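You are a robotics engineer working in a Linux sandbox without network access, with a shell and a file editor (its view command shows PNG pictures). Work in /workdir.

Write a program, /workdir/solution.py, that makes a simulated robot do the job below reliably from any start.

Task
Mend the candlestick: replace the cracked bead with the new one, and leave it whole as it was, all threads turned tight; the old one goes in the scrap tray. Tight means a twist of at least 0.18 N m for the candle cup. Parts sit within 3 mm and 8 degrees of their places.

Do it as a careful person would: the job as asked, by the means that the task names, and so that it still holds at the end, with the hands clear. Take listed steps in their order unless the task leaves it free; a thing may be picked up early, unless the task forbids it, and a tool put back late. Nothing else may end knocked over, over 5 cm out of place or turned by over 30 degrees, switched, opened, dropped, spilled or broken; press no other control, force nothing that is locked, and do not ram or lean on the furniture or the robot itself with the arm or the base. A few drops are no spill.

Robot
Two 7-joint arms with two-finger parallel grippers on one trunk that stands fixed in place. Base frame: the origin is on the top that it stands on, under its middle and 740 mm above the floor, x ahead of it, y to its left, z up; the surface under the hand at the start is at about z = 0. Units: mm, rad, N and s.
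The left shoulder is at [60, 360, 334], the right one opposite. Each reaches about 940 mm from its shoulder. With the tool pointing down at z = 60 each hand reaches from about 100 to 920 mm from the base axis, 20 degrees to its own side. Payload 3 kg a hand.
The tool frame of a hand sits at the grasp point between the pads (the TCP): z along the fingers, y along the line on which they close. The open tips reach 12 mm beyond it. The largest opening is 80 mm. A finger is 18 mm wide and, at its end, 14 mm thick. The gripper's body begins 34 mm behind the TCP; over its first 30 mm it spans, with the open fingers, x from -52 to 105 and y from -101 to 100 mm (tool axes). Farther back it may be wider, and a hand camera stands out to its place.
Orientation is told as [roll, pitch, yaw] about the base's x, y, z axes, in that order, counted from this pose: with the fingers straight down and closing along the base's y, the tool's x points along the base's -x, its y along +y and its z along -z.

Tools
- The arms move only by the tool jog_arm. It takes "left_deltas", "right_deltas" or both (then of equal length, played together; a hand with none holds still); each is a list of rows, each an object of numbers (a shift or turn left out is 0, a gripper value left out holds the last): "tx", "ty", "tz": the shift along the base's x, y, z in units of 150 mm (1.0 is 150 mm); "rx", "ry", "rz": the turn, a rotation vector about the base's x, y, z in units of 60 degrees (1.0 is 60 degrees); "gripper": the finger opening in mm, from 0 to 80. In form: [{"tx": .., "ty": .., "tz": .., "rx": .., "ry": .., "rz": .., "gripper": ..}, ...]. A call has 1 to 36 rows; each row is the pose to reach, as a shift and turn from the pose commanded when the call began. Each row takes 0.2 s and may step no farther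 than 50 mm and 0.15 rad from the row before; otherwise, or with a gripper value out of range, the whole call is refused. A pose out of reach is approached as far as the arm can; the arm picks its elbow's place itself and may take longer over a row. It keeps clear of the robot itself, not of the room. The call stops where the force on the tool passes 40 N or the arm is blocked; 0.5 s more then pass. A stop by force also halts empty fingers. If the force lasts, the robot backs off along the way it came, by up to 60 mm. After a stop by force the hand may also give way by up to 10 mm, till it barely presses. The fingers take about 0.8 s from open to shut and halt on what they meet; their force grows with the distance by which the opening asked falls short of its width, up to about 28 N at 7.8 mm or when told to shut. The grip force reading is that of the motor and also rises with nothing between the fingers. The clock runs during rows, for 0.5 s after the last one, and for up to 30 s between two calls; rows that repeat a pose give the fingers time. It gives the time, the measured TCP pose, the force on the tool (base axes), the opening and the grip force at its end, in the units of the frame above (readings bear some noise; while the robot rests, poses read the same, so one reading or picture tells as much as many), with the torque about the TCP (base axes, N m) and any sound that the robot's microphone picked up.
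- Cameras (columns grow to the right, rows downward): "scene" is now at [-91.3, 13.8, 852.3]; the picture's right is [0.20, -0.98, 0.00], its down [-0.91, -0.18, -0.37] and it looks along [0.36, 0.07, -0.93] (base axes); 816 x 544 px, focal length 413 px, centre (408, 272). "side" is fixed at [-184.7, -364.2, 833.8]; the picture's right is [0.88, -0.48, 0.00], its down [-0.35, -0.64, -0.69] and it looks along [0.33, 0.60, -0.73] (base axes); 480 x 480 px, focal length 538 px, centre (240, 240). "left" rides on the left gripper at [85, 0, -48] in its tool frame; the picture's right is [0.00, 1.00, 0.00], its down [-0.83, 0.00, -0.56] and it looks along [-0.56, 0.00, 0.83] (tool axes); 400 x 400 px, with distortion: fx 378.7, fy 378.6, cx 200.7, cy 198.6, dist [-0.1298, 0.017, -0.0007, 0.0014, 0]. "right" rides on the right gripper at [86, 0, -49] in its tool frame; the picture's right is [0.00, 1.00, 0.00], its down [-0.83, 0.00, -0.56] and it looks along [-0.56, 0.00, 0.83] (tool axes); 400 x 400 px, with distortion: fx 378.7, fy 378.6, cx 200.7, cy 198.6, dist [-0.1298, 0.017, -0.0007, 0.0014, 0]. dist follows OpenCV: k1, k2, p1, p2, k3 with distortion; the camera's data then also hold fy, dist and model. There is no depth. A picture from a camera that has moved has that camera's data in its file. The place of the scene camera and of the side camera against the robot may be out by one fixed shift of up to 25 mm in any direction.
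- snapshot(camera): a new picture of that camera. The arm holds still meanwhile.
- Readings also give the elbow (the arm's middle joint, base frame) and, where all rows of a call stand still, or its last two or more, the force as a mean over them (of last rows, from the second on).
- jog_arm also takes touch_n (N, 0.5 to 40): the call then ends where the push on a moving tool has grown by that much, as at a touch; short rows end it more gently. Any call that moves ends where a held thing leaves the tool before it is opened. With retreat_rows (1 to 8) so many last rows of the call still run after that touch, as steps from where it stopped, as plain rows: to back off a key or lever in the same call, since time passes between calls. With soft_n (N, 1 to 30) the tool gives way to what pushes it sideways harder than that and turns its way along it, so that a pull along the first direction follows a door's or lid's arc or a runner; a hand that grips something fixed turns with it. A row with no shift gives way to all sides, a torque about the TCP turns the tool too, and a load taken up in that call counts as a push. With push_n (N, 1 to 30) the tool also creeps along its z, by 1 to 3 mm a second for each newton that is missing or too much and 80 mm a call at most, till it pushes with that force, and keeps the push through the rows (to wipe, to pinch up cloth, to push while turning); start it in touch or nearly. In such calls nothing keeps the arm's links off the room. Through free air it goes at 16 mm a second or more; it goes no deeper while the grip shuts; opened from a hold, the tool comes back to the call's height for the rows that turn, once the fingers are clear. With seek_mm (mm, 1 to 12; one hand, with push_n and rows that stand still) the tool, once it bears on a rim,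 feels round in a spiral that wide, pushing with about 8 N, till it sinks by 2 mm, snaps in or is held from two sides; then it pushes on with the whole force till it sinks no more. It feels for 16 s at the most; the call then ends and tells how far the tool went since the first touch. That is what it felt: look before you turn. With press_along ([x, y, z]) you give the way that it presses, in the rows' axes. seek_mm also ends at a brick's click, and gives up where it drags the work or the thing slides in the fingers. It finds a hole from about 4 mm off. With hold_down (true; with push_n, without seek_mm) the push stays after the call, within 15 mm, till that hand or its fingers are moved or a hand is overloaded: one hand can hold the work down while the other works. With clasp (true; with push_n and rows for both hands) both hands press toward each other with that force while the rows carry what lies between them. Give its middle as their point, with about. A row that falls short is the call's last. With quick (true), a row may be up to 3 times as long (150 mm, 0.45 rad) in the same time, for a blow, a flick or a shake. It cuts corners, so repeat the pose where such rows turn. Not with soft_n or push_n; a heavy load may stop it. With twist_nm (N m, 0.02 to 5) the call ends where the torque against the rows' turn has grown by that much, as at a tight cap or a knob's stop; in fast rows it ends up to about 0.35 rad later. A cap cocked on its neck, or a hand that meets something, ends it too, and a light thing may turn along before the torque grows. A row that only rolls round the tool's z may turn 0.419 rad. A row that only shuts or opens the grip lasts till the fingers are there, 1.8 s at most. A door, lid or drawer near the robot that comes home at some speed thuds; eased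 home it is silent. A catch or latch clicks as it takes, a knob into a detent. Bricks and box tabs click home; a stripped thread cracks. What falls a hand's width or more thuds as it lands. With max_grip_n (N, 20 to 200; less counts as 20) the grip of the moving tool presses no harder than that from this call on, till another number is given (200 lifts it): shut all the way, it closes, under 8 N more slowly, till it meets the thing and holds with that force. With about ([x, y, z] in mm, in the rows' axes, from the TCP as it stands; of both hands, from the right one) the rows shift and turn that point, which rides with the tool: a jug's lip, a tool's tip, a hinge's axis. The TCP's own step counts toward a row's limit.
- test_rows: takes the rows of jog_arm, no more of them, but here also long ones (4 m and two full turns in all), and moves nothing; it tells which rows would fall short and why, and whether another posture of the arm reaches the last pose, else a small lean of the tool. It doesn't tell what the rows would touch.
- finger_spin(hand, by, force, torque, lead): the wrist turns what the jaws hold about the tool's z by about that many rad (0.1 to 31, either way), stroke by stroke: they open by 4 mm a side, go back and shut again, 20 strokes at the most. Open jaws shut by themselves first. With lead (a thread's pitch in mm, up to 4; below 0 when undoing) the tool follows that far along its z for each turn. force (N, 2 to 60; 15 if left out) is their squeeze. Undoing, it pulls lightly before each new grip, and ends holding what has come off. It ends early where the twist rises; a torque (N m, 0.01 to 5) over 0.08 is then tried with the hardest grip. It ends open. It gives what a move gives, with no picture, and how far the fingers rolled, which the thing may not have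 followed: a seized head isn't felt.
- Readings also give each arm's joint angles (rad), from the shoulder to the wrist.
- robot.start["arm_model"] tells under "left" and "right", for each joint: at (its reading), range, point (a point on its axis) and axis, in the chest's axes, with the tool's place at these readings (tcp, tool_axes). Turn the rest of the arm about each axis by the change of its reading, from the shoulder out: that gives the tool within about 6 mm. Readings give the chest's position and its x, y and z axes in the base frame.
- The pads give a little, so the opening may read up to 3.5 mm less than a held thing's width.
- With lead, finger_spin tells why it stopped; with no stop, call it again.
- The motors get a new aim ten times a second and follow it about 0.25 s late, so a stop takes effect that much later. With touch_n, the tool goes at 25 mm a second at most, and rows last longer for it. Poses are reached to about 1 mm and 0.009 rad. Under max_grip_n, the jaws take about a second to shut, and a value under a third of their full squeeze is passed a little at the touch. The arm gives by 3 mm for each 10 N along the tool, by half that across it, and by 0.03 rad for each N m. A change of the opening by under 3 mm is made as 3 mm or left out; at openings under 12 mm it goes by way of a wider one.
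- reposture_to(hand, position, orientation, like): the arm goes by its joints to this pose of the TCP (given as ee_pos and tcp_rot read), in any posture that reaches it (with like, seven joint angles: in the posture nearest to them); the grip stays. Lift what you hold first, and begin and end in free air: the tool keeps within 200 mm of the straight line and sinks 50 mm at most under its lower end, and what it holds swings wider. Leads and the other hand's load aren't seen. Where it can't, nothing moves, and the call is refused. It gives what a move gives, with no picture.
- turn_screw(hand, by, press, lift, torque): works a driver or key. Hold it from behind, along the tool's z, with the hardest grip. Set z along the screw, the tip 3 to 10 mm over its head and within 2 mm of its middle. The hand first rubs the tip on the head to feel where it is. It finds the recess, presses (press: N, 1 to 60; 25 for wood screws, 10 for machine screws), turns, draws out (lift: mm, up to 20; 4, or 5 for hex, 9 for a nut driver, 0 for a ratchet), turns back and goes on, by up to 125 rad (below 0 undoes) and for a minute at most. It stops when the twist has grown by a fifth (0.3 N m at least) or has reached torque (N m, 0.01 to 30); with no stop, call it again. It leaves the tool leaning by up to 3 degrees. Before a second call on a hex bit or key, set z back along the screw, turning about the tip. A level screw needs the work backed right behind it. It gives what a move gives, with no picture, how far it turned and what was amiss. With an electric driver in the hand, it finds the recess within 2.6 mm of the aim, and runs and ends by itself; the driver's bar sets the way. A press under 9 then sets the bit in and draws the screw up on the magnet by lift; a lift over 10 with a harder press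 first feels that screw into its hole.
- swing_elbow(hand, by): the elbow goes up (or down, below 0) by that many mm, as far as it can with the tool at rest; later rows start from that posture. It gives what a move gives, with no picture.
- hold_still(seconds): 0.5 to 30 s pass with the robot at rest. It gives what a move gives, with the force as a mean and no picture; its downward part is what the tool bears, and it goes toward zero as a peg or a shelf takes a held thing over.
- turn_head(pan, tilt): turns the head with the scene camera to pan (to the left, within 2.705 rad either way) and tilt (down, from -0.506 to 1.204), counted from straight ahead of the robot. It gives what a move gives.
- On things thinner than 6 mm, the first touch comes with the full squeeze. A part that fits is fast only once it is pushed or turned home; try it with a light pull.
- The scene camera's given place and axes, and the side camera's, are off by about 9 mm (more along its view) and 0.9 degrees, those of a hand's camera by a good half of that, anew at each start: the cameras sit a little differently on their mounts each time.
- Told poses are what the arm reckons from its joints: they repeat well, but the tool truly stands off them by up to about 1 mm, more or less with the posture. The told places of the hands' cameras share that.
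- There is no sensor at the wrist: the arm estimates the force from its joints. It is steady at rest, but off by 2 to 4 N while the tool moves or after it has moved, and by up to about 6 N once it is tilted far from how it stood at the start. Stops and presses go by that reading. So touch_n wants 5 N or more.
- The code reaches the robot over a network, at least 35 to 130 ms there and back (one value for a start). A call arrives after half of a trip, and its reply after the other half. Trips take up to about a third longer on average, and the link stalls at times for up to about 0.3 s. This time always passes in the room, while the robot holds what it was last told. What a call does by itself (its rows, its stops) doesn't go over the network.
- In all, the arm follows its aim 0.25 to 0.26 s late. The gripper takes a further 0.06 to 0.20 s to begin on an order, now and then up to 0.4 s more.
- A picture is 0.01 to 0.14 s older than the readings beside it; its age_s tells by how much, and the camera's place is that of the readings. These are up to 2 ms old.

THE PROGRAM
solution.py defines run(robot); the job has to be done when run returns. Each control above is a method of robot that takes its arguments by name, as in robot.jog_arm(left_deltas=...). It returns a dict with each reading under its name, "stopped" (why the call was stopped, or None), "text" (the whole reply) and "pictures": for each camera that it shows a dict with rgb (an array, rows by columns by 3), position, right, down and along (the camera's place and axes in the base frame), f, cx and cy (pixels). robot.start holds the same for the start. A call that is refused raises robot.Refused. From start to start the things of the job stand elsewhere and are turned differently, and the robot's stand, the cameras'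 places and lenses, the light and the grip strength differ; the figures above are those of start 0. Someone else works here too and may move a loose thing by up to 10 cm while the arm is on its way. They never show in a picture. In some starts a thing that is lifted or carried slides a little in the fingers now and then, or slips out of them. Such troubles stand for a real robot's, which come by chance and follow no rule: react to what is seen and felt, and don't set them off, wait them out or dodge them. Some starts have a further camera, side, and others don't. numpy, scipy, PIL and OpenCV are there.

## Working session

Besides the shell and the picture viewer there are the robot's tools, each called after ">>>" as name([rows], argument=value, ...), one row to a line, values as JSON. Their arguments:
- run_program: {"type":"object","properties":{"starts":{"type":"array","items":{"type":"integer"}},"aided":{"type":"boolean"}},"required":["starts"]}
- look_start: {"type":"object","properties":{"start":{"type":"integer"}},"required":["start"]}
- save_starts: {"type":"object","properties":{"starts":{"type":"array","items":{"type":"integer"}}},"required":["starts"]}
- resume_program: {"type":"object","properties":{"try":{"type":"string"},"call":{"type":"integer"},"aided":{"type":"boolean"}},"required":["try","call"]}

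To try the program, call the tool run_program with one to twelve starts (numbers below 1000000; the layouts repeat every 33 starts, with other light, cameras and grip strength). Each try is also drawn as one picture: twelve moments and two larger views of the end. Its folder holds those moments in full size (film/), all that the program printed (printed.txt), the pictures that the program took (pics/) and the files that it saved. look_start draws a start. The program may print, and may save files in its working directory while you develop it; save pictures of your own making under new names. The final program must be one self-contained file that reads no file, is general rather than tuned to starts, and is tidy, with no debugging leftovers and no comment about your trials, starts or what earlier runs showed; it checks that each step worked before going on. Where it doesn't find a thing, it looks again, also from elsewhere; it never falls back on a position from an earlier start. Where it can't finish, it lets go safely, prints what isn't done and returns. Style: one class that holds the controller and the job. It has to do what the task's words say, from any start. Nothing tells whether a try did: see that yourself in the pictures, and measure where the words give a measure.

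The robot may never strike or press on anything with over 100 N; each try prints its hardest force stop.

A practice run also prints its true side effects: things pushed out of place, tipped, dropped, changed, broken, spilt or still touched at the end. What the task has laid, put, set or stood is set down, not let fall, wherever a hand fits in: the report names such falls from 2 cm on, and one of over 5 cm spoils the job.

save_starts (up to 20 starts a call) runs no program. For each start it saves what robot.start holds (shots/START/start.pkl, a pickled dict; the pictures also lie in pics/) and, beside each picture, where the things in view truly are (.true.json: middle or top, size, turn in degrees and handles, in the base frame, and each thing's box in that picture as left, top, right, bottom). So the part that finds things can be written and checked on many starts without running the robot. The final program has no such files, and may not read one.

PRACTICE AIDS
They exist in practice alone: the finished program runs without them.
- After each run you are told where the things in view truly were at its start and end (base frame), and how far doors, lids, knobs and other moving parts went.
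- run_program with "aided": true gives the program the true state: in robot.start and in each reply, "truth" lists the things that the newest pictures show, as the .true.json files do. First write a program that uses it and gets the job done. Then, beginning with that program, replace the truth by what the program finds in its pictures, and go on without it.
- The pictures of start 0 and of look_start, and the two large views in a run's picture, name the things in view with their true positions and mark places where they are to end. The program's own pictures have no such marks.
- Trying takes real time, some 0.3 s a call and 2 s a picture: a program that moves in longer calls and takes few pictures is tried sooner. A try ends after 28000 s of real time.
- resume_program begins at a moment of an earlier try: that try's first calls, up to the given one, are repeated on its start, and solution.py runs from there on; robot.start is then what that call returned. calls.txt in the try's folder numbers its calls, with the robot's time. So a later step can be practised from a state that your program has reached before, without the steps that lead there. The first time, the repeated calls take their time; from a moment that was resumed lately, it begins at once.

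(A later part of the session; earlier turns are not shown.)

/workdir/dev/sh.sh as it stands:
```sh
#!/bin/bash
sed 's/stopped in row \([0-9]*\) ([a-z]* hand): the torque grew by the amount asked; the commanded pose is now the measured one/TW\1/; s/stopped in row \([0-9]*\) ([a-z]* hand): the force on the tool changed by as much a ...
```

```bash
cd /workdir; cat src/d_look.py; cat dev/log.py
```

```text
    # ------------------------------------------------------------------ finding things

    def watch(self, target, distance, lean, extra=0.0):
        """Take a picture of target with the hand's camera, from the side that is easiest."""
        turns = self.aim(YAWS, lean)
        places = target - turns @ (LENS + distance * SIGHT)
        ways = self.ways(places[:, None], turns[:, None], extra=extra)
        row = self.enter(way for way in ways if self.rooms(way[2], self.obstacles()).min() > 15)
        return self.view(), YAWS[row]

    def notice(self, view, name, centre=MIDDLE, radius=420, least=0.5):
        """Note where a picture shows a thing; tells whether it does."""
        height = PARTS[name]["height"] / 2 if name in PARTS else 0
        place, yaw, score = self.locate(view, name, np.array([*centre[:2], height]), radius)
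        if score < least:
            return False
        if name in PARTS:
            self.loose[name] = place, UP
        else:
            setattr(self, name, place if name == "stick" else (*place[:2], yaw))
        return True

    def survey(self):
        """Get both arms out of the way and look over the table from the head."""
        for self.hand in HANDS:
            self.stand_by()
        self.now = self.robot.turn_head(pan=0.0, tilt=1.2)
        self.overview = self.view("scene")
        self.notice(self.overview, "leaflet", *LEAFLET_SITE)
        self.lost = [name for name in ("stick", "tray", "new") if not self.notice(self.overview, name)]
        self.surveyed = self.stick
        if self.stick is not None:
            self.take_over(min(HANDS, key=self.handicap))

    def handicap(self, hand):
        """What it costs an arm to work at the candlestick."""
        self.hand = hand
        turns = self.aim(YAWS, PARTS["cracked"]["lean"])
        paths = self.paths(np.tile(self.stick + PARTS["cracked"]["seat"] * UP, (len(YAWS), 1)), turns, 100)
        ways = self.strokes(np.pi)[0], self.ways(paths, turns[:, None], "cracked", 60)
        return sum(way[0][0] if way else 50 for way in ways) + self.stick[1] * SHOULDER[hand][1] / 40000

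    def take_over(self, hand):
        """Go on with this hand, the other standing by."""
        self.swap = False
        self.hand = HANDS[1 - HANDS.index(hand)]
        self.stand_by()
        self.hand = hand

    def lookouts(self):
        """Pictures in which to search, from more and more places."""
        yield self.view()
        self.stand_by()
        yield self.view("scene")
        for x, y in ((90, 0), (250, -180), (250, 180), (60, 190), (60, -190), (330, 0), (300, 400), (300, -400)):
            try:
                yield self.watch(np.array([x, y, 0.0]), 380, 0.7)[0]
            except LookupError:
                continue

    def search(self, name):
        """Find a thing that isn't where it was thought to be."""
        if not self.on_rod(name) and not any(self.notice(view, name, MIDDLE, 480) for view in self.lookouts()):
            self.blanks = []
            self.troubles += 5
            raise RuntimeError(f"can't find {NAMES[name]}")
        self.lost.remove(name)

    def miss(self, name, place):
        """Give a thing up for lost, as it isn't at place."""
        self.loose.pop(name, None)
        self.lost.insert(0, name)
        self.blanks.append((name, place))
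        raise RuntimeError(f"{NAMES[name]} isn't where it was")

    def doubt(self, but):
        """Have the other loose things looked for again, as one of them may have been moved into the way."""
        self.lost += [name for name in (*self.loose, "tray") if name not in (but, "cracked", *self.lost)]

    def on_rod(self, name):
        """Look whether a lost part has dropped onto the rod."""
        next_up = [part for order in (FOUND, MENDED) for part in order[len(self.stack):][:1]]
        if self.stick is None or name in self.loose or name not in next_up:
            return False
        return self.joins_stack(self.watch(self.stick + 110 * UP, 220, 0.0)[0], name)

    def fit_stick(self, views, stack, reaches, mount=False):
        """Fit the candlestick, its parts with their play on the rod, and if asked the camera's mount."""
        guess = self.mount[self.hand]

        def build(values):
            if mount:
                self.mount[self.hand] = guess + values[-6:]
            bodies = self.stack_bodies(self.stick + [*values[:2], 0], stack)
            for k, name in enumerate(stack):
                play = [*values[3 + 2 * k:5 + 2 * k], values[2] * (name == "cup")]
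                bodies[k + 1] = name, bodies[k + 1][1] + play, np.eye(3)
            return bodies

        spread = [10, 10, 3] + [0.4, 0.4] * len(stack) + [5, 5, 7, 0.006, 0.006, 0.006] * mount
        values, support, _ = self.fit(views, build, np.array(spread), reaches, self.bodies("stick"))
        return build(values), support

    def sees_through(self, view, middle):
        """Whether the colour of the part under the top one shows where that one's middle should be."""
        if len(self.stack) < 2:
            return False
        top = PARTS[self.stack[-1]]
        pixels = self.project(view, middle + self.ring(0.6 * top["radius"], 0.3 * top["height"]))[None]
        under, own = (self.sample(self.likeness(view, name), pixels).mean() for name in self.stack[-2:])
        return under > own

    def top_part(self, view):
        """Measure the candlestick; gives the middle of its top part, or None where that doesn't show."""
        for again in (False, True):
            if again and not self.notice(view, "stick", self.stick, 130):
                break
            bodies, support = self.fit_stick([view], self.stack, (14, 7, 4, 2.5))
            middle = bodies[len(self.stack)][1]
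            if min(support[len(self.stack)], np.sort(support)[-2]) > 0.45 and not self.sees_through(view, middle):
                self.stick = bodies[0][1]
                return middle
        return None

    def sight_stick(self, view):
        """The middle of the candlestick's top part; gives the candlestick up for lost if it doesn't show."""
        middle = self.top_part(view)
        return self.miss("stick", self.stick) if middle is None else middle

    def joins_stack(self, view, name):
        """Count a part as being on the rod if a picture shows it there; tells whether it does."""
        self.stack.append(name)
        if self.top_part(view) is None:
            self.stack.pop()
        return name in self.stack

    def calibrate(self):
        """Learn how the hand's camera sits from several views of the candlestick, and right the survey."""
        views, yaws = [], []
        for height, distance, lean in ((120, 235, 0.0), (135, 200, 0.0), (150, 180, 0.6), (160, 150, 0.0)):
            alike = sum(np.maximum(np.cos(YAWS - yaw) + 0.4, 0) for yaw in yaws) if lean == 0 else 0
            try:
                view, yaw = self.watch(self.stick + height * UP, distance, lean, 3 * alike)
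            except LookupError:
                continue
            if not views and not self.notice(view, "stick", self.stick, 130):
                self.miss("stick", self.stick)
            views.append(view)
            yaws += [yaw] * (lean == 0)
        if len(views) < 3:
            raise LookupError(f"the {self.hand} arm has too few views of the candlestick")
        for _ in range(3):
            bodies, support = self.fit_stick(views, self.stack, (24, 14, 8, 4, 2.5), mount=True)
            self.stick = bodies[0][1]
        if min(np.median(support), support[len(self.stack)]) < 0.6:
            self.mount[self.hand] = np.zeros(6)
            raise RuntimeError("the views of the candlestick don't agree")
        if not self.calibrated and self.surveyed is not None and np.linalg.norm(self.stick - self.surveyed) < 55:
            self.mount["scene"][:3] = (self.stick - self.surveyed) @ self.overview["axes"]
            self.notice(self.overview, "leaflet", *LEAFLET_SITE)
            for name in {"tray", "new"} - set(self.lost):
                self.notice(self.overview, name)
        self.calibrated.add(self.hand)

    def resting(self, name, place, axis):
        """The middle of a part that lies at place with its axis so, on the table or in the tray."""
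        level = (np.concatenate(SHAPES[name]) @ [math.hypot(*axis[:2]), -axis[2]]).max()
        return np.array([*place[:2], level + TRAY[3] * self.in_tray(place)])

    def in_tray(self, place, margin=0):
        if self.tray is None:
            return False
        local = (place[:2] - self.tray[:2]) @ self.spin(2, self.tray[2])[:2, :2]
        return bool((abs(local) < np.array(TRAY[:2]) - margin).all())

    def bore_shade(self, view, name, middle, axis):
        """How much darker than the bead around it the bore's nearer opening looks; zero where it can't be seen."""
        sight = self.eye(view)[0] - middle
        if name == "cup" or abs(axis @ sight) < 0.4 * np.linalg.norm(sight):
            return 0
        end = PARTS[name]["height"] / 2 * np.sign(axis @ sight)
        rings = np.stack([self.ring(2, end), self.ring(7, end)]) @ self.frame(axis).T
        bore, around = self.sample(view["light"], self.project(view, middle + rings))
        return np.clip(1 - np.median(bore) / np.median(around), 0, 0.6) if around.all() else 0

    def sight_loose(self, view, name):
        """Measure where a loose part lies and how; gives its middle and its axis."""
        known, (x, y, z) = self.loose[name]
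        if not self.notice(view, name, known, 130, 0.35):
            self.miss(name, known)
        place, others = self.loose[name][0], self.bodies(name)
        blob = np.float32(self.likeness(view, name) * (self.outlines(view, [], others)[1] == 0) > 0.5)
        for _ in range(3):
            places = self.grid(place, 27, 1.5)
            place = np.average(places[:, 0], 0, self.sample(blob, self.project(view, places))[:, 0] + 1e-3)

        def attempt(shift, yaw, tilt, give):
            def build(values):
                axis = self.spin(2, yaw + values[3]) @ self.spin(1, tilt + values[4]) @ UP
                return [(name, self.resting(name, place + shift, axis) + values[:3], self.frame(axis))]

            values, support, merit = self.fit([view], build, np.array([8, 8, 0.5, 0.3, give]), (16, 9, 5, 2.5), others)
            _, centre, axes = build(values)[0]
            ray = centre - self.eye(view)[0]
            merit += 25 * self.bore_shade(view, name, centre, axes[:, 2])
            return merit, support[0], centre - values[2] * ray / ray[2], axes[:, 2]

        best = max((attempt(shift, 0, 0, 1e-4) for shift in (0 * UP, *self.ring(5, 0, 5))), key=first)
        if best[1] < 0.8 or z < 0.98:
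            tilts, give = CUP_TILTS if name == "cup" else BEAD_TILTS
            starts = [(known - place, math.atan2(y, x), math.atan2(math.hypot(x, y), z))]
            starts += [(0, yaw, tilt) for yaw in YAWS[::2] for tilt in tilts]
            tilted = max((attempt(*start, give) for start in starts), key=first)
            best = tilted if tilted[0] > best[0] + 5 * (z > 0.98) and tilted[3][2] < 0.98 else best
        if best[1] < 0.45:
            self.miss(name, place)
        self.loose[name] = best[2:]
        return best[2:]

    def sight_held(self, view):
        """Measure how the held part sits between the fingers; tells whether it could be made out.

        A part in line with the fingers is seen from the side, which tells little about its distance from the
        camera, so it is taken to slide along them only.
        """
        (name, centre, axis), (place, turn) = self.held, self.pose()
        view, play = dict(view, blinds=[]), (0.06, 1, 2) if axis[2] < -0.97 else (0.8, 1, 0.8)

        def attempt(sag, tilt):
            def posed(values):
                return centre + values[:3] - sag * UP @ turn, Rotation.from_rotvec([*values[3:], 0]).apply(axis)

            def build(values):
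                middle, along = posed(values)
                return [(name, place + turn @ middle, self.frame(turn @ along))]

            values, support, merit = self.fit([view], build, np.array([*play, tilt / 10, tilt]), (12, 6, 3, 2.5))
            return merit, support[0], *posed(values)

        best = attempt(0, 1e-4)
        for tilt, margin in ((1e-4, 6), (0.15, 8)):
            other = max((attempt(sag, tilt) for sag in (-3, 0, 3, 6, 10)), key=first)
            if other[0] > best[0] + margin and (tilt < 0.1 or other[3] @ axis < math.cos(0.07)):
                best = other
        if best[1] > 0.5:
            self.held = name, *best[2:]
        return best[1] > 0.5


import pickle, time, traceback
VERBOSE = False
TRUE = {"new": "bead", "cracked": "cracked bead", "flat": "flat bead", "small": "small bead", "cup": "candle cup", "large": "large bead", "stick": "candlestick foot", "tray": "scrap tray"}
class Spy:
    def __init__(s, robot):
        s.r = robot; s.start = robot.start; s.Refused = robot.Refused; s.truth = {}; s.n = 0; s.pics = 0; s.recs = []; s.ms = []; s.errs = []; s.m = None; s.clock = 0; s.note(robot.start)
    def note(s, rep):
        s.clock = rep.get("clock", s.clock)
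        for t in rep.get("truth", ()): s.truth[t["name"]] = t
        s.fresh = {t["name"] for t in rep.get("truth", ())}
    def __getattr__(s, name):
        def call(**k):
            s.n += 1
            try: rep = getattr(s.r, name)(**k)
            except s.Refused as e:
                print(f"      [{s.n}] {name} REFUSED {e}"); raise
            s.note(rep); h = s.m.hand; s.ms.append(rep.get(h + '_moment', [0, 0, 0])[2])
            if name == "snapshot":
                s.pics += 1; m = s.m
                p = dict(rep["pictures"][k["camera"]])
                s.recs.append(dict(n=s.n, cam=k["camera"], pic=p, now={a: b for a, b in m.now.items() if a not in ("pictures", "arm_model")}, truth=dict(s.truth), hand=h, held=m.held, stack=list(m.stack), stick=m.stick, loose=dict(m.loose), tray=m.tray, mount={a: b.copy() for a, b in m.mount.items()}, cast=dict(m.cast)))
                print(f"      [{s.n}] picture {s.pics} {k['camera']}")
            elif VERBOSE or rep.get("stopped") or "sound" in rep.get("text", "") or "push_n" in k or "touch_n" in k or name == "hold_still":
                extra = {a: b for a, b in k.items() if not a.endswith("deltas") and a not in ("like", "position", "orientation")}
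                snd = [l for l in rep.get("text", "").split("\n") if "sound" in l]
                print(f"      [{s.n}] {name} {extra} p{rep[h + '_ee_pos']} yaw {rep[h + '_tcp_rot'][2]:.2f} F{rep[h + '_contact_force']} M{rep[h + '_moment']} op {rep[h + '_opening']} {rep[h + '_joint angles'] if VERBOSE or 'push_n' in k or rep.get('stopped') else ''} {str(rep.get('stopped'))[:110]} {snd or ''}" + (" foot " + s.show("stick") + " cup " + s.show("cup") if "push_n" in k else ""))
            return rep
        return call
    def show(s, name):
        t = s.truth.get(TRUE[name])
        return "?" if not t else f"{[int(v) for v in t.get('centre') or t.get('top')]} y{t['yaw']:.0f} t{t.get('tilt')}" + ("" if TRUE[name] in s.fresh else " (old)")
def brief(v):
    if isinstance(v, (tuple, list)): return "(" + ", ".join(brief(x) for x in v) + ")"
    if isinstance(v, np.ndarray): return str(np.round(v, 2).tolist()) if v.size < 12 else "array"
    if isinstance(v, dict): return "view"
    return f"{v:.2f}" if isinstance(v, float) else str(v)
def wrap(name, top):
    f = getattr(Mender, name)
    def g(m, *a, **k):
        s = m.robot
        if top: print(f"[{s.n}] t={s.clock:.0f} cpu={time.process_time():.0f} {name} {brief(a)} {m.hand}")
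        if name == "hop": was = m.joints()
        r = f(m, *a, **k)
        if name == "slide" and not r: s.errs.append(m.pose()[0] - a[0])
        if name == "hop" and (not r or abs(m.chain(m.joints())[0] - m.chain(a[0])[0]).max() > 12): print(f"      hop {r} from {brief(was)} to {brief(a[0])} got {brief(m.joints()) if r else ''} room {m.rooms(a[0], m.obstacles())[2:].min():.0f} {m.arm_room(a[0], m.obstacles()):.0f}")
        if name == "fit": print(f"      fit {np.round(r[0], 2).tolist()} support {np.round(r[1], 2).tolist()}") if len(r[0]) > 5 else None
        elif name == "locate": print(f"      locate {a[1]} {brief(r)} true {s.show(a[1]) if a[1] in TRUE else ''}")
        elif name == "sight_stick": print(f"   stick {brief(m.stick)} top {brief(r)} true {s.show('stick')} {s.show(m.stack[-1])}")
        elif name == "sight_loose": print(f"   loose {a[1]} {brief(r)} true {s.show(a[1])}")
        elif name == "sight_held":
            p, R = m.pose(); print(f"   held {r} {brief(m.held)} world {brief(p + R @ m.held[1])} tilt {math.degrees(math.acos(min(1, (R @ m.held[2])[2]))):.1f} true {s.show(m.held[0])}")
        elif name == "seize": print(f"   seized {brief(m.held)} op {m.reading('opening')} grip {m.reading('grip_force')} true {s.show(a[0])} foot {s.show('stick')}")
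        elif name == "enter": print(f"   entered row {r} q {brief(m.joints())} p {brief(m.pose()[0])} t={s.clock:.0f}")
        elif name == "calibrate": print("   mount", np.round(m.mount[m.hand], 4).tolist(), "stick", brief(m.stick), "true", s.show("stick"), "tray", brief(m.tray), s.show("tray"), "new", brief(m.loose.get("new")), s.show("new"))
        elif name == "reach" and not r: print(f"   reach {r} {brief(m.pose()[0] - a[0])}")
        elif name == "tighten": print(f"   wound {m.wound:.2f} twists {brief(m.twists)} M {s.ms[-3:]} rel {(s.truth['candle cup']['yaw'] - s.truth['candlestick foot']['yaw']) % 360 if s.truth else ''}")
        elif name == "handicap": print("   handicap", a[0], brief(r))
        elif name == "route" and len(r) != 1: print("      route", len(r))
        return r
    setattr(Mender, name, g)
for _n in ("survey", "search", "calibrate", "scrap", "thread", "park", "unscrew", "take_bead", "pick", "tighten", "lifts_stick", "stand_by"): wrap(_n, True)
for _n in ("fit", "locate", "sight_stick", "sight_loose", "sight_held", "seize", "enter", "handicap", "route", "reach", "hop", "slide"): wrap(_n, False)
def run(robot):
    import contextlib, collections
    with open("log.txt", "w") as f, contextlib.redirect_stdout(f): run_logged(robot)
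    lines = open("log.txt").read().split("\n")
    for k, n in collections.Counter(l for l in lines if l.startswith(("Trouble", "Not done", "The candle", "Traceback"))).items(): print(n, k[:90])
def run_logged(robot):
    spy = Spy(robot); m = spy.m = Mender(spy)
    try:
        if "prepare" in globals(): prepare(m)
        m.run()
    except Exception: traceback.print_exc(file=__import__("sys").stdout)
    finally:
        print("slide errors", np.percentile(abs(np.array(spy.errs + [np.zeros(3)])), [68, 95], axis=0).round(2).tolist())
        print("END t", spy.clock, "calls", spy.n, "pics", spy.pics, {k: spy.show(k) for k in TRUE}); pickle.dump(spy.recs, open("data.pkl", "wb"))
```

```bash
cd /workdir; cat runs/052_start206/printed.txt; dev/sh.sh 052_start206 200 | wc -l; dev/sh.sh 052_start206 200 | grep -n "==\|Trouble" | head -80
```

```text
4 Trouble: the new bead didn't go down the rod.
4 Trouble: the flat bead didn't go down the rod.
1 Trouble: the left arm has too few views of the candlestick.
1 The candlestick is mended.
677
277:Trouble: the new bead didn't go down the rod.
285:Trouble: the new bead didn't go down the rod.
292:Trouble: the new bead didn't go down the rod.
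299:Trouble: the new bead didn't go down the rod.
350:Trouble: the flat bead didn't go down the rod.
358:Trouble: the flat bead didn't go down the rod.
367:Trouble: the flat bead didn't go down the rod.
376:Trouble: the flat bead didn't go down the rod.
397:Trouble: the left arm has too few views of the candlestick.
```

```bash
cd /workdir; dev/sh.sh 052_start206 230 | sed -n '1,40p;255,440p'
```

```text
[0] t=0 cpu=0 survey () right
[0] t=0 cpu=0 stand_by () right
route 3
entered row 0 q [-0.02,-0.37,-0.48,2.35,0.0,1.78,-0.01] p [327.5,-496.8,349.6] t=6
[3] t=6 cpu=0 stand_by () left
entered row 0 q [-0.02,-0.37,-0.47,2.35,0.0,1.78,-0.0] p [327.7,496.2,349.3] t=8
[6] picture 1 scene
locate leaflet ([457.22,77.44,0.0],-1.37,0.85) true 
locate stick ([143.76,239.51,0.0],0.00,0.85) true [164,241,81] y-118 t0
locate tray ([153.62,-143.13,0.0],2.03,0.80) true [179,-139,4] y116 tNone
locate new ([68.0,41.5,18.0],0.00,0.86) true [91,43,18] y16 t0
handicap right 53.08
handicap left 61.16
[6] t=10 cpu=2 stand_by () left
entered row 0 q [0.94,-0.2,-1.56,2.26,0.0,2.06,-0.0] p [288.2,514.7,310.2] t=14
[8] t=14 cpu=2 calibrate () right
entered row 7 q [1.27,0.12,0.13,2.09,-0.03,0.93,-0.41] p [155.1,195.6,266.1] t=19
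[12] picture 2 right
locate stick ([167.07,235.94,0.0],0.00,0.82) true [164,241,81] y-118 t0
entered row 12 q [1.3,0.27,0.06,1.92,-0.01,0.95,-1.78] p [193.2,236.5,251.7] t=22
[14] picture 3 right
entered row 0 q [1.04,0.43,0.15,1.74,0.51,1.27,0.96] p [211.3,235.8,241.4] t=28
[17] picture 4 right
entered row 17 q [1.12,0.28,0.29,1.97,-0.1,0.9,-2.99] p [166.8,233.7,235.1] t=36
[21] picture 5 right
fit [-4.33,5.96,1.05,0.27,-0.06,0.26,-0.03,0.33,-0.07,0.14,-0.21,0.4,-0.19,0.9,-0.83,3.66,0.0,0.01,-0.0] support [0.83,0.99,1.0,0.99,0.8,0.98]
fit [-0.01,0.01,1.03,0.27,-0.06,0.26,-0.03,0.33,-0.08,0.14,-0.22,0.4,-0.2,-0.05,0.0,0.02,0.0,0.0,-0.0] support [0.82,0.99,1.0,0.99,0.8,0.98]
fit [-0.0,0.0,1.03,0.26,-0.06,0.26,-0.03,0.33,-0.08,0.14,-0.22,0.4,-0.2,-0.0,0.0,0.0,0.0,0.0,-0.0] support [0.82,0.99,1.0,0.99,0.8,0.98]
locate leaflet ([476.07,79.78,0.0],-1.37,0.85) true 
locate new ([86.91,43.87,18.0],0.00,0.86) true [91,43,18] y16 t0
locate tray ([172.79,-140.74,0.0],2.03,0.81) true [179,-139,12] y116 t0
mount [0.8493,-0.8261,3.6816,0.0043,0.0094,-0.004] stick [162.73,241.9,0.0] true [164,241,81] y-118 t0 tray (172.79,-140.74,2.03) [179,-139,12] y116 t0 new ([86.91,43.87,18.0],[0.0,0.0,1.0]) [91,43,18] y16 t0
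[21] t=36 cpu=6 unscrew () right
entered row 7 q [1.34,0.29,0.07,1.94,-0.03,0.92,-0.41] p [162.7,242.2,238.8] t=45
[24] picture 6 right
fit [-0.08,-0.19,1.03,0.2,-0.14,0.12,-0.18,0.22,-0.06,-0.02,0.26,0.29,-0.28] support [1.0,0.96,1.0,1.0,1.0,0.98]
stick [162.65,241.71,0.0] top [162.94,241.43,174.03] true [164,241,81] y-118 t0 [164,241,173] y-118 t0
[27] {'touch_n': 10} p[162.5,241.4,179.9] yaw 1.83 F[0.0,0.7,1.1] M[-0.07,-0.22,-0.09] op 46.0  None 
seized (cup,[0.07,-0.0,5.87],[0.0,0.0,-1.0]) op 29.5 grip 35.3 true [164,241,173] y-118 t0 foot [164,241,81] y-118 t0
[29] {'push_n': 14.0} p[163.3,241.8,180.0] yaw 2.73 F[0.4,-5.7,14.3] M[-0.19,0.05,-0.11] op 29.5 [1.171,0.384,0.241,1.976,-0.126,0.799,-1.246] None  foot [164,241,81] y-118 t0 cup [164,242,173] y-67 t0
[260] picture 37 right
locate tray ([176.73,-138.71,0.0],2.03,0.92) true [179,-139,12] y116 t0
held True (cracked,[2.32,0.78,1.02],[0.64,0.0,-0.77]) world [211.2,-118.12,68.11] tilt 0.1 true [211,-119,68] y-41 t1
[261] {'touch_n': 14} p[184.1,-135.1,30.4] yaw 0.52 F[2.6,2.1,0.5] M[-0.01,-0.05,0.06] op 38.5  None 
[262] {'touch_n': 10} p[179.4,-137.6,24.1] yaw 0.52 F[1.6,1.0,1.4] M[0.18,-0.4,-0.13] op 38.5  None 
[263] {'touch_n': 6} p[179.8,-137.7,21.4] yaw 0.52 F[0.8,0.6,4.7] M[0.18,-0.2,-0.01] op 38.5  None 
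[266] picture 38 right
locate cracked ([176.32,-137.51,18.0],0.00,0.92) true [177,-139,22] y-41 t0
loose cracked ([176.84,-138.37,22.0],[-0.0,-0.0,1.0]) true [177,-139,22] y-41 t0
[266] t=423 cpu=22 pick (new) right
entered row 226 q [0.5,0.31,0.72,2.65,1.32,0.5,0.46] p [124.4,22.8,62.6] t=427
[269] picture 39 right
locate new ([89.79,44.39,18.0],0.00,0.94) true [91,43,18] y16 t0
loose new ([90.59,43.54,18.0],[-0.0,-0.0,1.0]) true [91,43,18] y16 t0
[272] {'touch_n': 10} p[94.7,41.7,17.1] yaw -0.52 F[1.8,-0.5,-0.5] M[0.11,0.01,-0.09] op 54.5  None 
seized (new,[4.05,-0.0,2.09],[0.64,0.0,-0.77]) op 38.5 grip 35.9 true [92,43,18] y16 t1 foot [165,243,81] y-116 t0
[274] t=436 cpu=22 thread () right
entered row 21 q [0.76,0.31,0.52,2.2,0.99,0.56,1.18] p [189.7,219.0,188.7] t=439
[277] picture 40 right
held True (new,[3.93,0.24,2.31],[0.64,0.0,-0.77]) world [186.68,222.34,189.46] tilt 0.3 true [187,222,189] y7 t4
stick [163.76,244.35,0.0] top [163.65,244.3,51.0] true [165,243,81] y-116 t0 [164,243,51] y-116 t0
[280] {'touch_n': 12} p[167.4,240.5,178.3] yaw -0.78 F[0.5,-1.2,-0.9] M[0.07,-0.2,-0.04] op 38.2 [0.812,0.372,0.531,2.152,0.979,0.51,1.223] TOUCH8
Trouble: the new bead didn't go down the rod.
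[281] t=445 cpu=23 thread () right
route 3
entered row 23 q [1.15,0.44,0.02,1.89,0.8,1.08,0.95] p [199.4,234.6,188.9] t=448
[285] picture 41 right
held True (new,[3.93,0.51,2.76],[0.64,0.0,-0.77]) world [194.92,236.34,189.32] tilt 0.2 true [195,236,189] y37 t3
stick [163.45,244.25,0.0] top [163.4,244.19,51.0] true [165,243,81] y-116 t0 [164,243,51] y-116 t0
[288] {'touch_n': 12} p[168.3,242.8,178.5] yaw -0.27 F[1.6,-0.2,0.6] M[-0.08,0.05,-0.08] op 38.2 [1.18,0.445,0.056,1.916,0.82,1.025,0.965] TOUCH7
Trouble: the new bead didn't go down the rod.
[289] t=455 cpu=25 thread () right
entered row 20 q [0.26,0.46,1.11,2.34,0.78,0.15,1.52] p [181.5,212.1,189.4] t=458
[292] picture 42 right
held True (new,[3.77,0.13,2.44],[0.64,0.0,-0.77]) world [179.38,216.03,189.94] tilt 0.2 true [180,216,189] y-8 t3
stick [164.06,244.24,0.0] top [163.95,244.15,51.0] true [165,243,81] y-116 t0 [164,243,51] y-116 t0
[295] {'touch_n': 12} p[166.6,239.8,178.3] yaw -1.04 F[0.7,-1.0,0.9] M[-0.01,-0.02,-0.02] op 38.2 [0.422,0.511,0.997,2.264,0.737,0.115,1.58] TOUCH7
Trouble: the new bead didn't go down the rod.
[296] t=464 cpu=26 thread () right
entered row 22 q [0.13,0.73,1.14,2.12,0.08,0.59,1.58] p [196.1,226.0,189.4] t=467
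[299] picture 43 right
held True (new,[3.63,0.36,2.66],[0.64,0.0,-0.77]) world [192.4,228.56,189.72] tilt 0.2 true [193,228,189] y22 t4
stick [163.85,244.16,0.0] top [163.74,244.12,51.0] true [165,243,81] y-116 t0 [164,243,51] y-116 t0
[302] {'touch_n': 12} p[167.4,241.9,178.9] yaw -0.52 F[1.0,-1.7,0.4] M[-0.05,-0.19,-0.16] op 38.2 [0.222,0.747,1.107,2.114,0.086,0.538,1.613] TOUCH7
Trouble: the new bead didn't go down the rod.
[303] t=473 cpu=27 thread () right
entered row 0 q [0.54,0.68,0.75,1.74,0.23,1.13,1.1] p [199.7,243.6,189.7] t=476
[306] picture 44 right
held True (new,[3.29,0.66,2.24],[0.64,0.0,-0.77]) world [195.74,244.24,190.11] tilt 0.2 true [196,243,190] y53 t4
stick [163.8,244.42,0.0] top [163.78,244.36,51.0] true [165,243,81] y-116 t0 [164,243,51] y-116 t0
[306] t=476 cpu=28 park () right
route 3
entered row 124 q [0.73,0.42,0.45,2.36,-0.83,1.09,-0.26] p [279.1,-22.8,63.0] t=482
[310] picture 45 right
held True (new,[2.97,-0.05,1.56],[0.64,0.0,-0.77]) world [280.79,-25.6,63.72] tilt 0.1 true [282,-27,63] y172 t4
[311] {'touch_n': 14} p[295.9,-52.4,26.0] yaw 2.10 F[0.7,1.4,0.1] M[-0.22,-0.15,-0.17] op 38.2  None 
[312] {'touch_n': 10} p[298.6,-57.2,19.9] yaw 2.10 F[-1.2,2.5,2.2] M[0.06,-0.28,-0.08] op 38.2  None 
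[313] {'touch_n': 6} p[299.0,-56.6,18.7] yaw 2.10 F[-1.6,1.4,2.3] M[0.05,-0.23,-0.06] op 38.2 [0.703,0.501,0.368,2.395,-0.962,0.995,-0.19] TOUCH3
[316] picture 46 right
locate new ([297.89,-61.88,18.0],0.00,0.91) true [300,-62,18] y173 t0
loose new ([299.33,-60.88,18.0],[0.0,-0.0,1.0]) true [300,-62,18] y173 t0
[316] t=491 cpu=30 pick (new) right
entered row 86 q [0.73,0.42,0.45,2.37,-0.83,1.09,-0.26] p [278.2,-23.4,63.1] t=494
[318] picture 47 right
locate new ([298.01,-61.84,18.0],0.00,0.91) true [300,-62,18] y173 t0
loose new ([299.27,-60.83,18.0],[-0.0,-0.0,1.0]) true [300,-62,18] y173 t0
[321] {'touch_n': 10} p[297.1,-57.3,16.9] yaw 2.10 F[0.9,0.7,1.3] M[0.07,0.04,-0.07] op 57.2  None 
seized (new,[3.88,-0.0,1.96],[0.64,0.0,-0.76]) op 38.2 grip 36.1 true [300,-62,18] y173 t0 foot [165,243,81] y-116 t0
[323] t=502 cpu=32 thread () right
route 3
entered row 19 q [0.06,0.74,1.1,2.27,-1.53,0.09,-2.59] p [172.7,209.5,189.2] t=508
[327] picture 48 right
held True (new,[5.25,0.47,2.33],[0.64,0.0,-0.76]) world [171.76,214.95,190.82] tilt 0.3 true [172,215,190] y-21 t2
stick [164.42,244.26,0.0] top [164.28,244.23,51.0] true [165,243,81] y-116 t0 [164,243,51] y-116 t0
[330] {'touch_n': 12} p[165.3,239.0,169.5] yaw -1.31 F[0.6,-2.1,-0.5] M[0.07,-0.2,0.06] op 38.0  None 
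[331] {'touch_n': 10} p[165.8,238.6,89.6] yaw -1.31 F[1.6,-0.5,1.7] M[-0.03,-0.04,0.15] op 38.0  None 
[334] picture 49 right
fit [-0.43,-0.33,0.0,0.0,-0.0,0.23,0.53] support [1.0,0.0,1.0,0.64]
[334] t=521 cpu=33 pick (flat) right
entered row 206 q [-0.11,0.76,0.63,2.52,-1.81,-0.29,-3.04] p [229.5,-2.4,62.2] t=525
[337] picture 50 right
locate flat ([206.35,29.78,9.5],0.00,0.77) true [210,30,10] y-115 t0
loose flat ([209.93,30.52,9.5],[0.0,-0.0,1.0]) true [210,30,10] y-115 t0
[340] {'touch_n': 10} p[210.9,29.8,15.6] yaw -1.05 F[2.6,-1.7,-0.7] M[0.17,-0.01,-0.04] op 60.0  None 
seized (flat,[-3.68,0.0,6.32],[0.64,-0.0,-0.76]) op 42.0 grip 36.6 true [210,30,10] y-115 t1 foot [165,243,81] y-116 t0
[342] t=534 cpu=34 thread () right
[343] reposture_to REFUSED it found no way there; nothing moved
hop False from [-0.12,0.75,0.63,2.52,-1.81,-0.29,-3.04] to [0.28,0.51,0.92,2.41,-0.68,-0.14,-3.24] got  room 8 94
route 3
entered row 19 q [0.28,0.51,0.91,2.4,-0.76,-0.14,-3.18] p [173.5,211.5,188.6] t=539
[348] picture 51 right
held True (flat,[-4.01,-0.7,6.06],[0.64,-0.0,-0.76]) world [172.6,212.13,181.38] tilt 0.0 true [173,212,181] y-131 t1
fit [-0.07,0.32,-0.0,-0.0,-0.0,0.16,0.15] support [1.0,0.0,1.0,0.53]
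stick [163.92,244.24,0.0] top [164.08,244.4,90.0] true [165,243,81] y-116 t0 [165,244,90] y-21 t0
[351] {'touch_n': 12} p[165.1,243.3,176.5] yaw -1.31 F[-0.8,0.4,-1.5] M[-0.08,-0.32,-0.18] op 42.0 [0.463,0.555,0.775,2.297,-0.749,-0.136,-3.152] TOUCH8
Trouble: the flat bead didn't go down the rod.
[352] t=546 cpu=36 thread () right
entered row 1 q [0.73,0.74,0.6,1.53,0.19,1.37,0.94] p [195.5,253.5,188.7] t=555
[356] picture 52 right
held True (flat,[-4.22,0.48,6.29],[0.64,-0.0,-0.76]) world [194.6,253.73,181.17] tilt 0.1 true [195,253,180] y-41 t6
fit [-0.76,0.06,0.0,0.0,-0.0,0.53,0.42] support [1.0,0.0,1.0,0.53]
stick [163.16,244.3,0.0] top [163.69,244.72,90.0] true [165,243,81] y-116 t0 [165,244,90] y-21 t0
[359] {'touch_n': 12} p[165.2,243.8,177.3] yaw 0.26 F[1.6,-1.7,-1.5] M[0.1,0.02,-0.2] op 41.8 [0.737,0.702,0.614,1.641,0.215,1.286,0.942] TOUCH7
Trouble: the flat bead didn't go down the rod.
[360] t=561 cpu=37 thread () right
route 3
entered row 0 q [1.63,0.62,-0.56,1.69,0.94,1.44,0.72] p [196.2,244.0,188.6] t=567
[365] picture 53 right
held True (flat,[-4.24,0.46,6.45],[0.64,-0.0,-0.76]) world [195.27,244.46,180.94] tilt 0.1 true [196,244,180] y-56 t7
fit [0.33,-0.0,-0.0,0.0,0.0,0.49,0.39] support [1.0,0.0,1.0,0.47]
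stick [163.49,244.3,0.0] top [163.98,244.69,90.0] true [165,243,81] y-116 t0 [165,244,90] y-21 t0
[368] {'touch_n': 12} p[165.6,243.7,178.0] yaw -0.01 F[1.3,-2.2,-0.6] M[0.1,0.09,-0.08] op 41.8 [1.663,0.592,-0.525,1.747,0.946,1.374,0.73] TOUCH8
Trouble: the flat bead didn't go down the rod.
[369] t=574 cpu=38 thread () right
route 3
entered row 17 q [2.03,0.33,-0.7,2.48,-0.41,-0.33,-2.58] p [154.5,212.9,189.0] t=582
[373] picture 54 right
held True (flat,[-4.71,-0.58,6.85],[0.64,-0.0,-0.76]) world [154.17,213.84,180.73] tilt 0.2 true [155,214,181] y-161 t7
fit [0.61,-0.09,0.0,-0.0,-0.0,0.06,0.31] support [1.0,0.0,1.0,0.5]
stick [164.1,244.21,0.0] top [164.16,244.52,90.0] true [165,243,81] y-116 t0 [165,244,90] y-21 t0
[376] {'touch_n': 12} p[163.8,243.6,177.8] yaw -1.84 F[-0.8,0.0,-1.5] M[0.11,-0.35,-0.34] op 41.8 [1.871,0.41,-0.569,2.36,-0.483,-0.319,-2.512] TOUCH8
Trouble: the flat bead didn't go down the rod.
[377] t=588 cpu=40 park () right
route 3
entered row 137 q [1.67,0.38,-0.4,2.45,-0.86,0.73,-0.56] p [266.2,18.5,63.4] t=595
[381] picture 55 right
held True (flat,[-5.92,-0.24,6.04],[0.64,-0.0,-0.76]) world [265.78,19.04,54.97] tilt 0.0 true [267,18,55] y94 t7
[382] {'touch_n': 14} p[295.9,2.0,26.8] yaw 2.62 F[-1.3,1.7,-0.1] M[-0.17,-0.38,-0.12] op 41.8  None 
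[383] {'touch_n': 10} p[300.7,-0.0,21.4] yaw 2.62 F[-1.5,1.7,0.4] M[-0.05,-0.14,-0.08] op 41.8  None 
[384] {'touch_n': 6} p[300.6,0.1,19.3] yaw 2.62 F[-2.1,0.6,0.4] M[-0.02,-0.36,-0.05] op 41.8 [1.613,0.518,-0.44,2.423,-0.962,0.593,-0.506] TOUCH3
[387] picture 56 right
locate flat ([300.31,-1.69,9.5],0.00,0.88) true [301,-1,10] y94 t0
loose flat ([300.09,-0.89,9.5],[0.0,-0.0,1.0]) true [301,-1,10] y94 t0
[387] t=604 cpu=42 stand_by () right
route 3
hop True from [1.76,0.16,-0.76,2.57,-0.65,1.42,-0.41] to [1.74,0.25,-1.36,2.59,-0.48,1.69,-0.33] got [1.7,0.21,-1.32,2.59,-0.5,1.7,-0.3] room 90 38
hop True from [1.7,0.21,-1.32,2.59,-0.5,1.7,-0.3] to [1.64,0.33,-1.87,2.61,-0.32,1.95,-0.24] got [1.6,0.39,-1.83,2.62,-0.3,1.94,-0.3] room 33 43
entered row 0 q [1.32,-0.15,-1.99,2.21,-0.01,2.18,0.02] p [271.7,-528.1,321.7] t=612
[391] t=612 cpu=43 calibrate () left
entered row 21 q [1.06,-0.6,-0.25,2.84,-0.08,1.48,0.14] p [195.5,212.9,240.5] t=616
[394] picture 57 left
locate stick ([162.34,245.88,0.0],0.00,1.01) true [165,243,81] y-116 t0
Trouble: the left arm has too few views of the candlestick.
[394] t=616 cpu=43 stand_by () left
entered row 0 q [0.83,-0.22,-1.43,2.26,0.0,2.02,-0.0] p [293.4,512.2,311.3] t=620
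[396] t=620 cpu=44 pick (flat) right
route 3
entered row 106 q [1.98,0.46,-0.69,2.46,-0.69,0.64,-0.67] p [266.0,19.0,62.4] t=627
[400] picture 58 right
locate flat ([301.07,-1.02,9.5],0.00,0.89) true [301,-1,10] y94 t0
loose flat ([299.96,-0.93,9.5],[0.0,-0.0,1.0]) true [301,-1,10] y94 t0
[403] {'touch_n': 10} p[299.1,-0.9,16.5] yaw 2.61 F[-0.9,1.1,0.2] M[-0.08,-0.14,-0.02] op 60.8  None 
seized (flat,[-3.88,-0.0,5.89],[0.65,-0.0,-0.76]) op 42.0 grip 35.8 true [301,-2,10] y94 t0 foot [165,243,81] y-116 t0
[405] t=636 cpu=45 thread () right
entered row 18 q [1.09,0.3,0.14,2.44,-0.65,-0.32,-2.81] p [162.6,213.3,188.7] t=642
[408] picture 59 right
held True (flat,[-3.52,-0.1,6.39],[0.65,-0.0,-0.76]) world [162.47,214.74,181.54] tilt 0.0 true [163,215,181] y-146 t0
fit [1.87,-1.69,-0.0,-0.0,-0.0,0.13,0.33] support [1.0,0.0,1.0,0.66]
stick [164.21,244.19,0.0] top [164.34,244.52,90.0] true [165,243,81] y-116 t0 [165,244,90] y-21 t0
[408] t=642 cpu=46 park () right
route 3
entered row 125 q [1.4,0.36,-0.14,2.43,-0.96,0.8,-0.51] p [265.5,20.3,62.9] t=650
[412] picture 60 right
held True (flat,[-3.93,-0.04,5.68],[0.65,-0.0,-0.76]) world [266.09,20.02,56.03] tilt 0.2 true [267,19,56] y94 t0
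[413] {'touch_n': 14} p[294.1,3.3,25.8] yaw 2.62 F[-0.8,0.2,0.1] M[-0.01,-0.16,-0.05] op 42.0  None 
[414] {'touch_n': 10} p[299.4,0.6,19.3] yaw 2.62 F[0.3,1.1,0.3] M[-0.05,-0.15,-0.12] op 42.0  None 
[415] {'touch_n': 6} p[299.5,0.7,16.6] yaw 2.62 F[0.0,0.5,3.6] M[0.02,-0.19,-0.06] op 42.0  None 
[418] picture 61 right
locate flat ([298.81,-1.48,9.5],0.00,0.88) true [301,0,10] y94 t0
loose flat ([300.26,0.07,9.5],[0.0,-0.0,1.0]) true [301,0,10] y94 t0
[418] t=659 cpu=48 pick (flat) right
entered row 106 q [1.39,0.36,-0.12,2.43,-0.96,0.81,-0.5] p [265.7,20.5,62.3] t=661
[420] picture 62 right
locate flat ([300.79,0.24,9.5],0.00,0.88) true [301,0,10] y94 t0
loose flat ([300.09,0.29,9.5],[0.0,-0.0,1.0]) true [301,0,10] y94 t0
[423] {'touch_n': 10} p[299.6,0.4,16.6] yaw 2.61 F[0.4,1.5,1.3] M[-0.11,-0.02,-0.21] op 61.0  None 
seized (flat,[-4.08,-0.0,5.72],[0.64,-0.0,-0.76]) op 42.0 grip 36.3 true [301,0,10] y94 t0 foot [165,243,81] y-116 t0
[425] t=669 cpu=49 thread () right
route 3
entered row 18 q [1.11,0.29,0.12,2.44,-0.67,-0.32,-2.79] p [164.3,211.6,188.9] t=676
[429] picture 63 right
held True (flat,[-3.49,-0.03,6.37],[0.64,-0.0,-0.76]) world [164.25,213.04,181.78] tilt 0.1 true [165,213,182] y-146 t0
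fit [0.1,0.24,-0.0,0.0,0.0,0.12,0.37] support [1.0,0.0,1.0,0.59]
stick [164.31,244.42,0.0] top [164.43,244.8,90.0] true [165,243,81] y-116 t0 [165,244,90] y-21 t0
[432] {'touch_n': 12} p[164.5,242.9,169.8] yaw -1.58 F[1.0,-0.7,-0.3] M[-0.03,-0.23,-0.02] op 42.0  None 
[433] {'touch_n': 10} p[164.1,243.0,124.8] yaw -1.58 F[0.5,-0.6,-1.2] M[0.04,-0.16,0.01] op 42.0  None 
```

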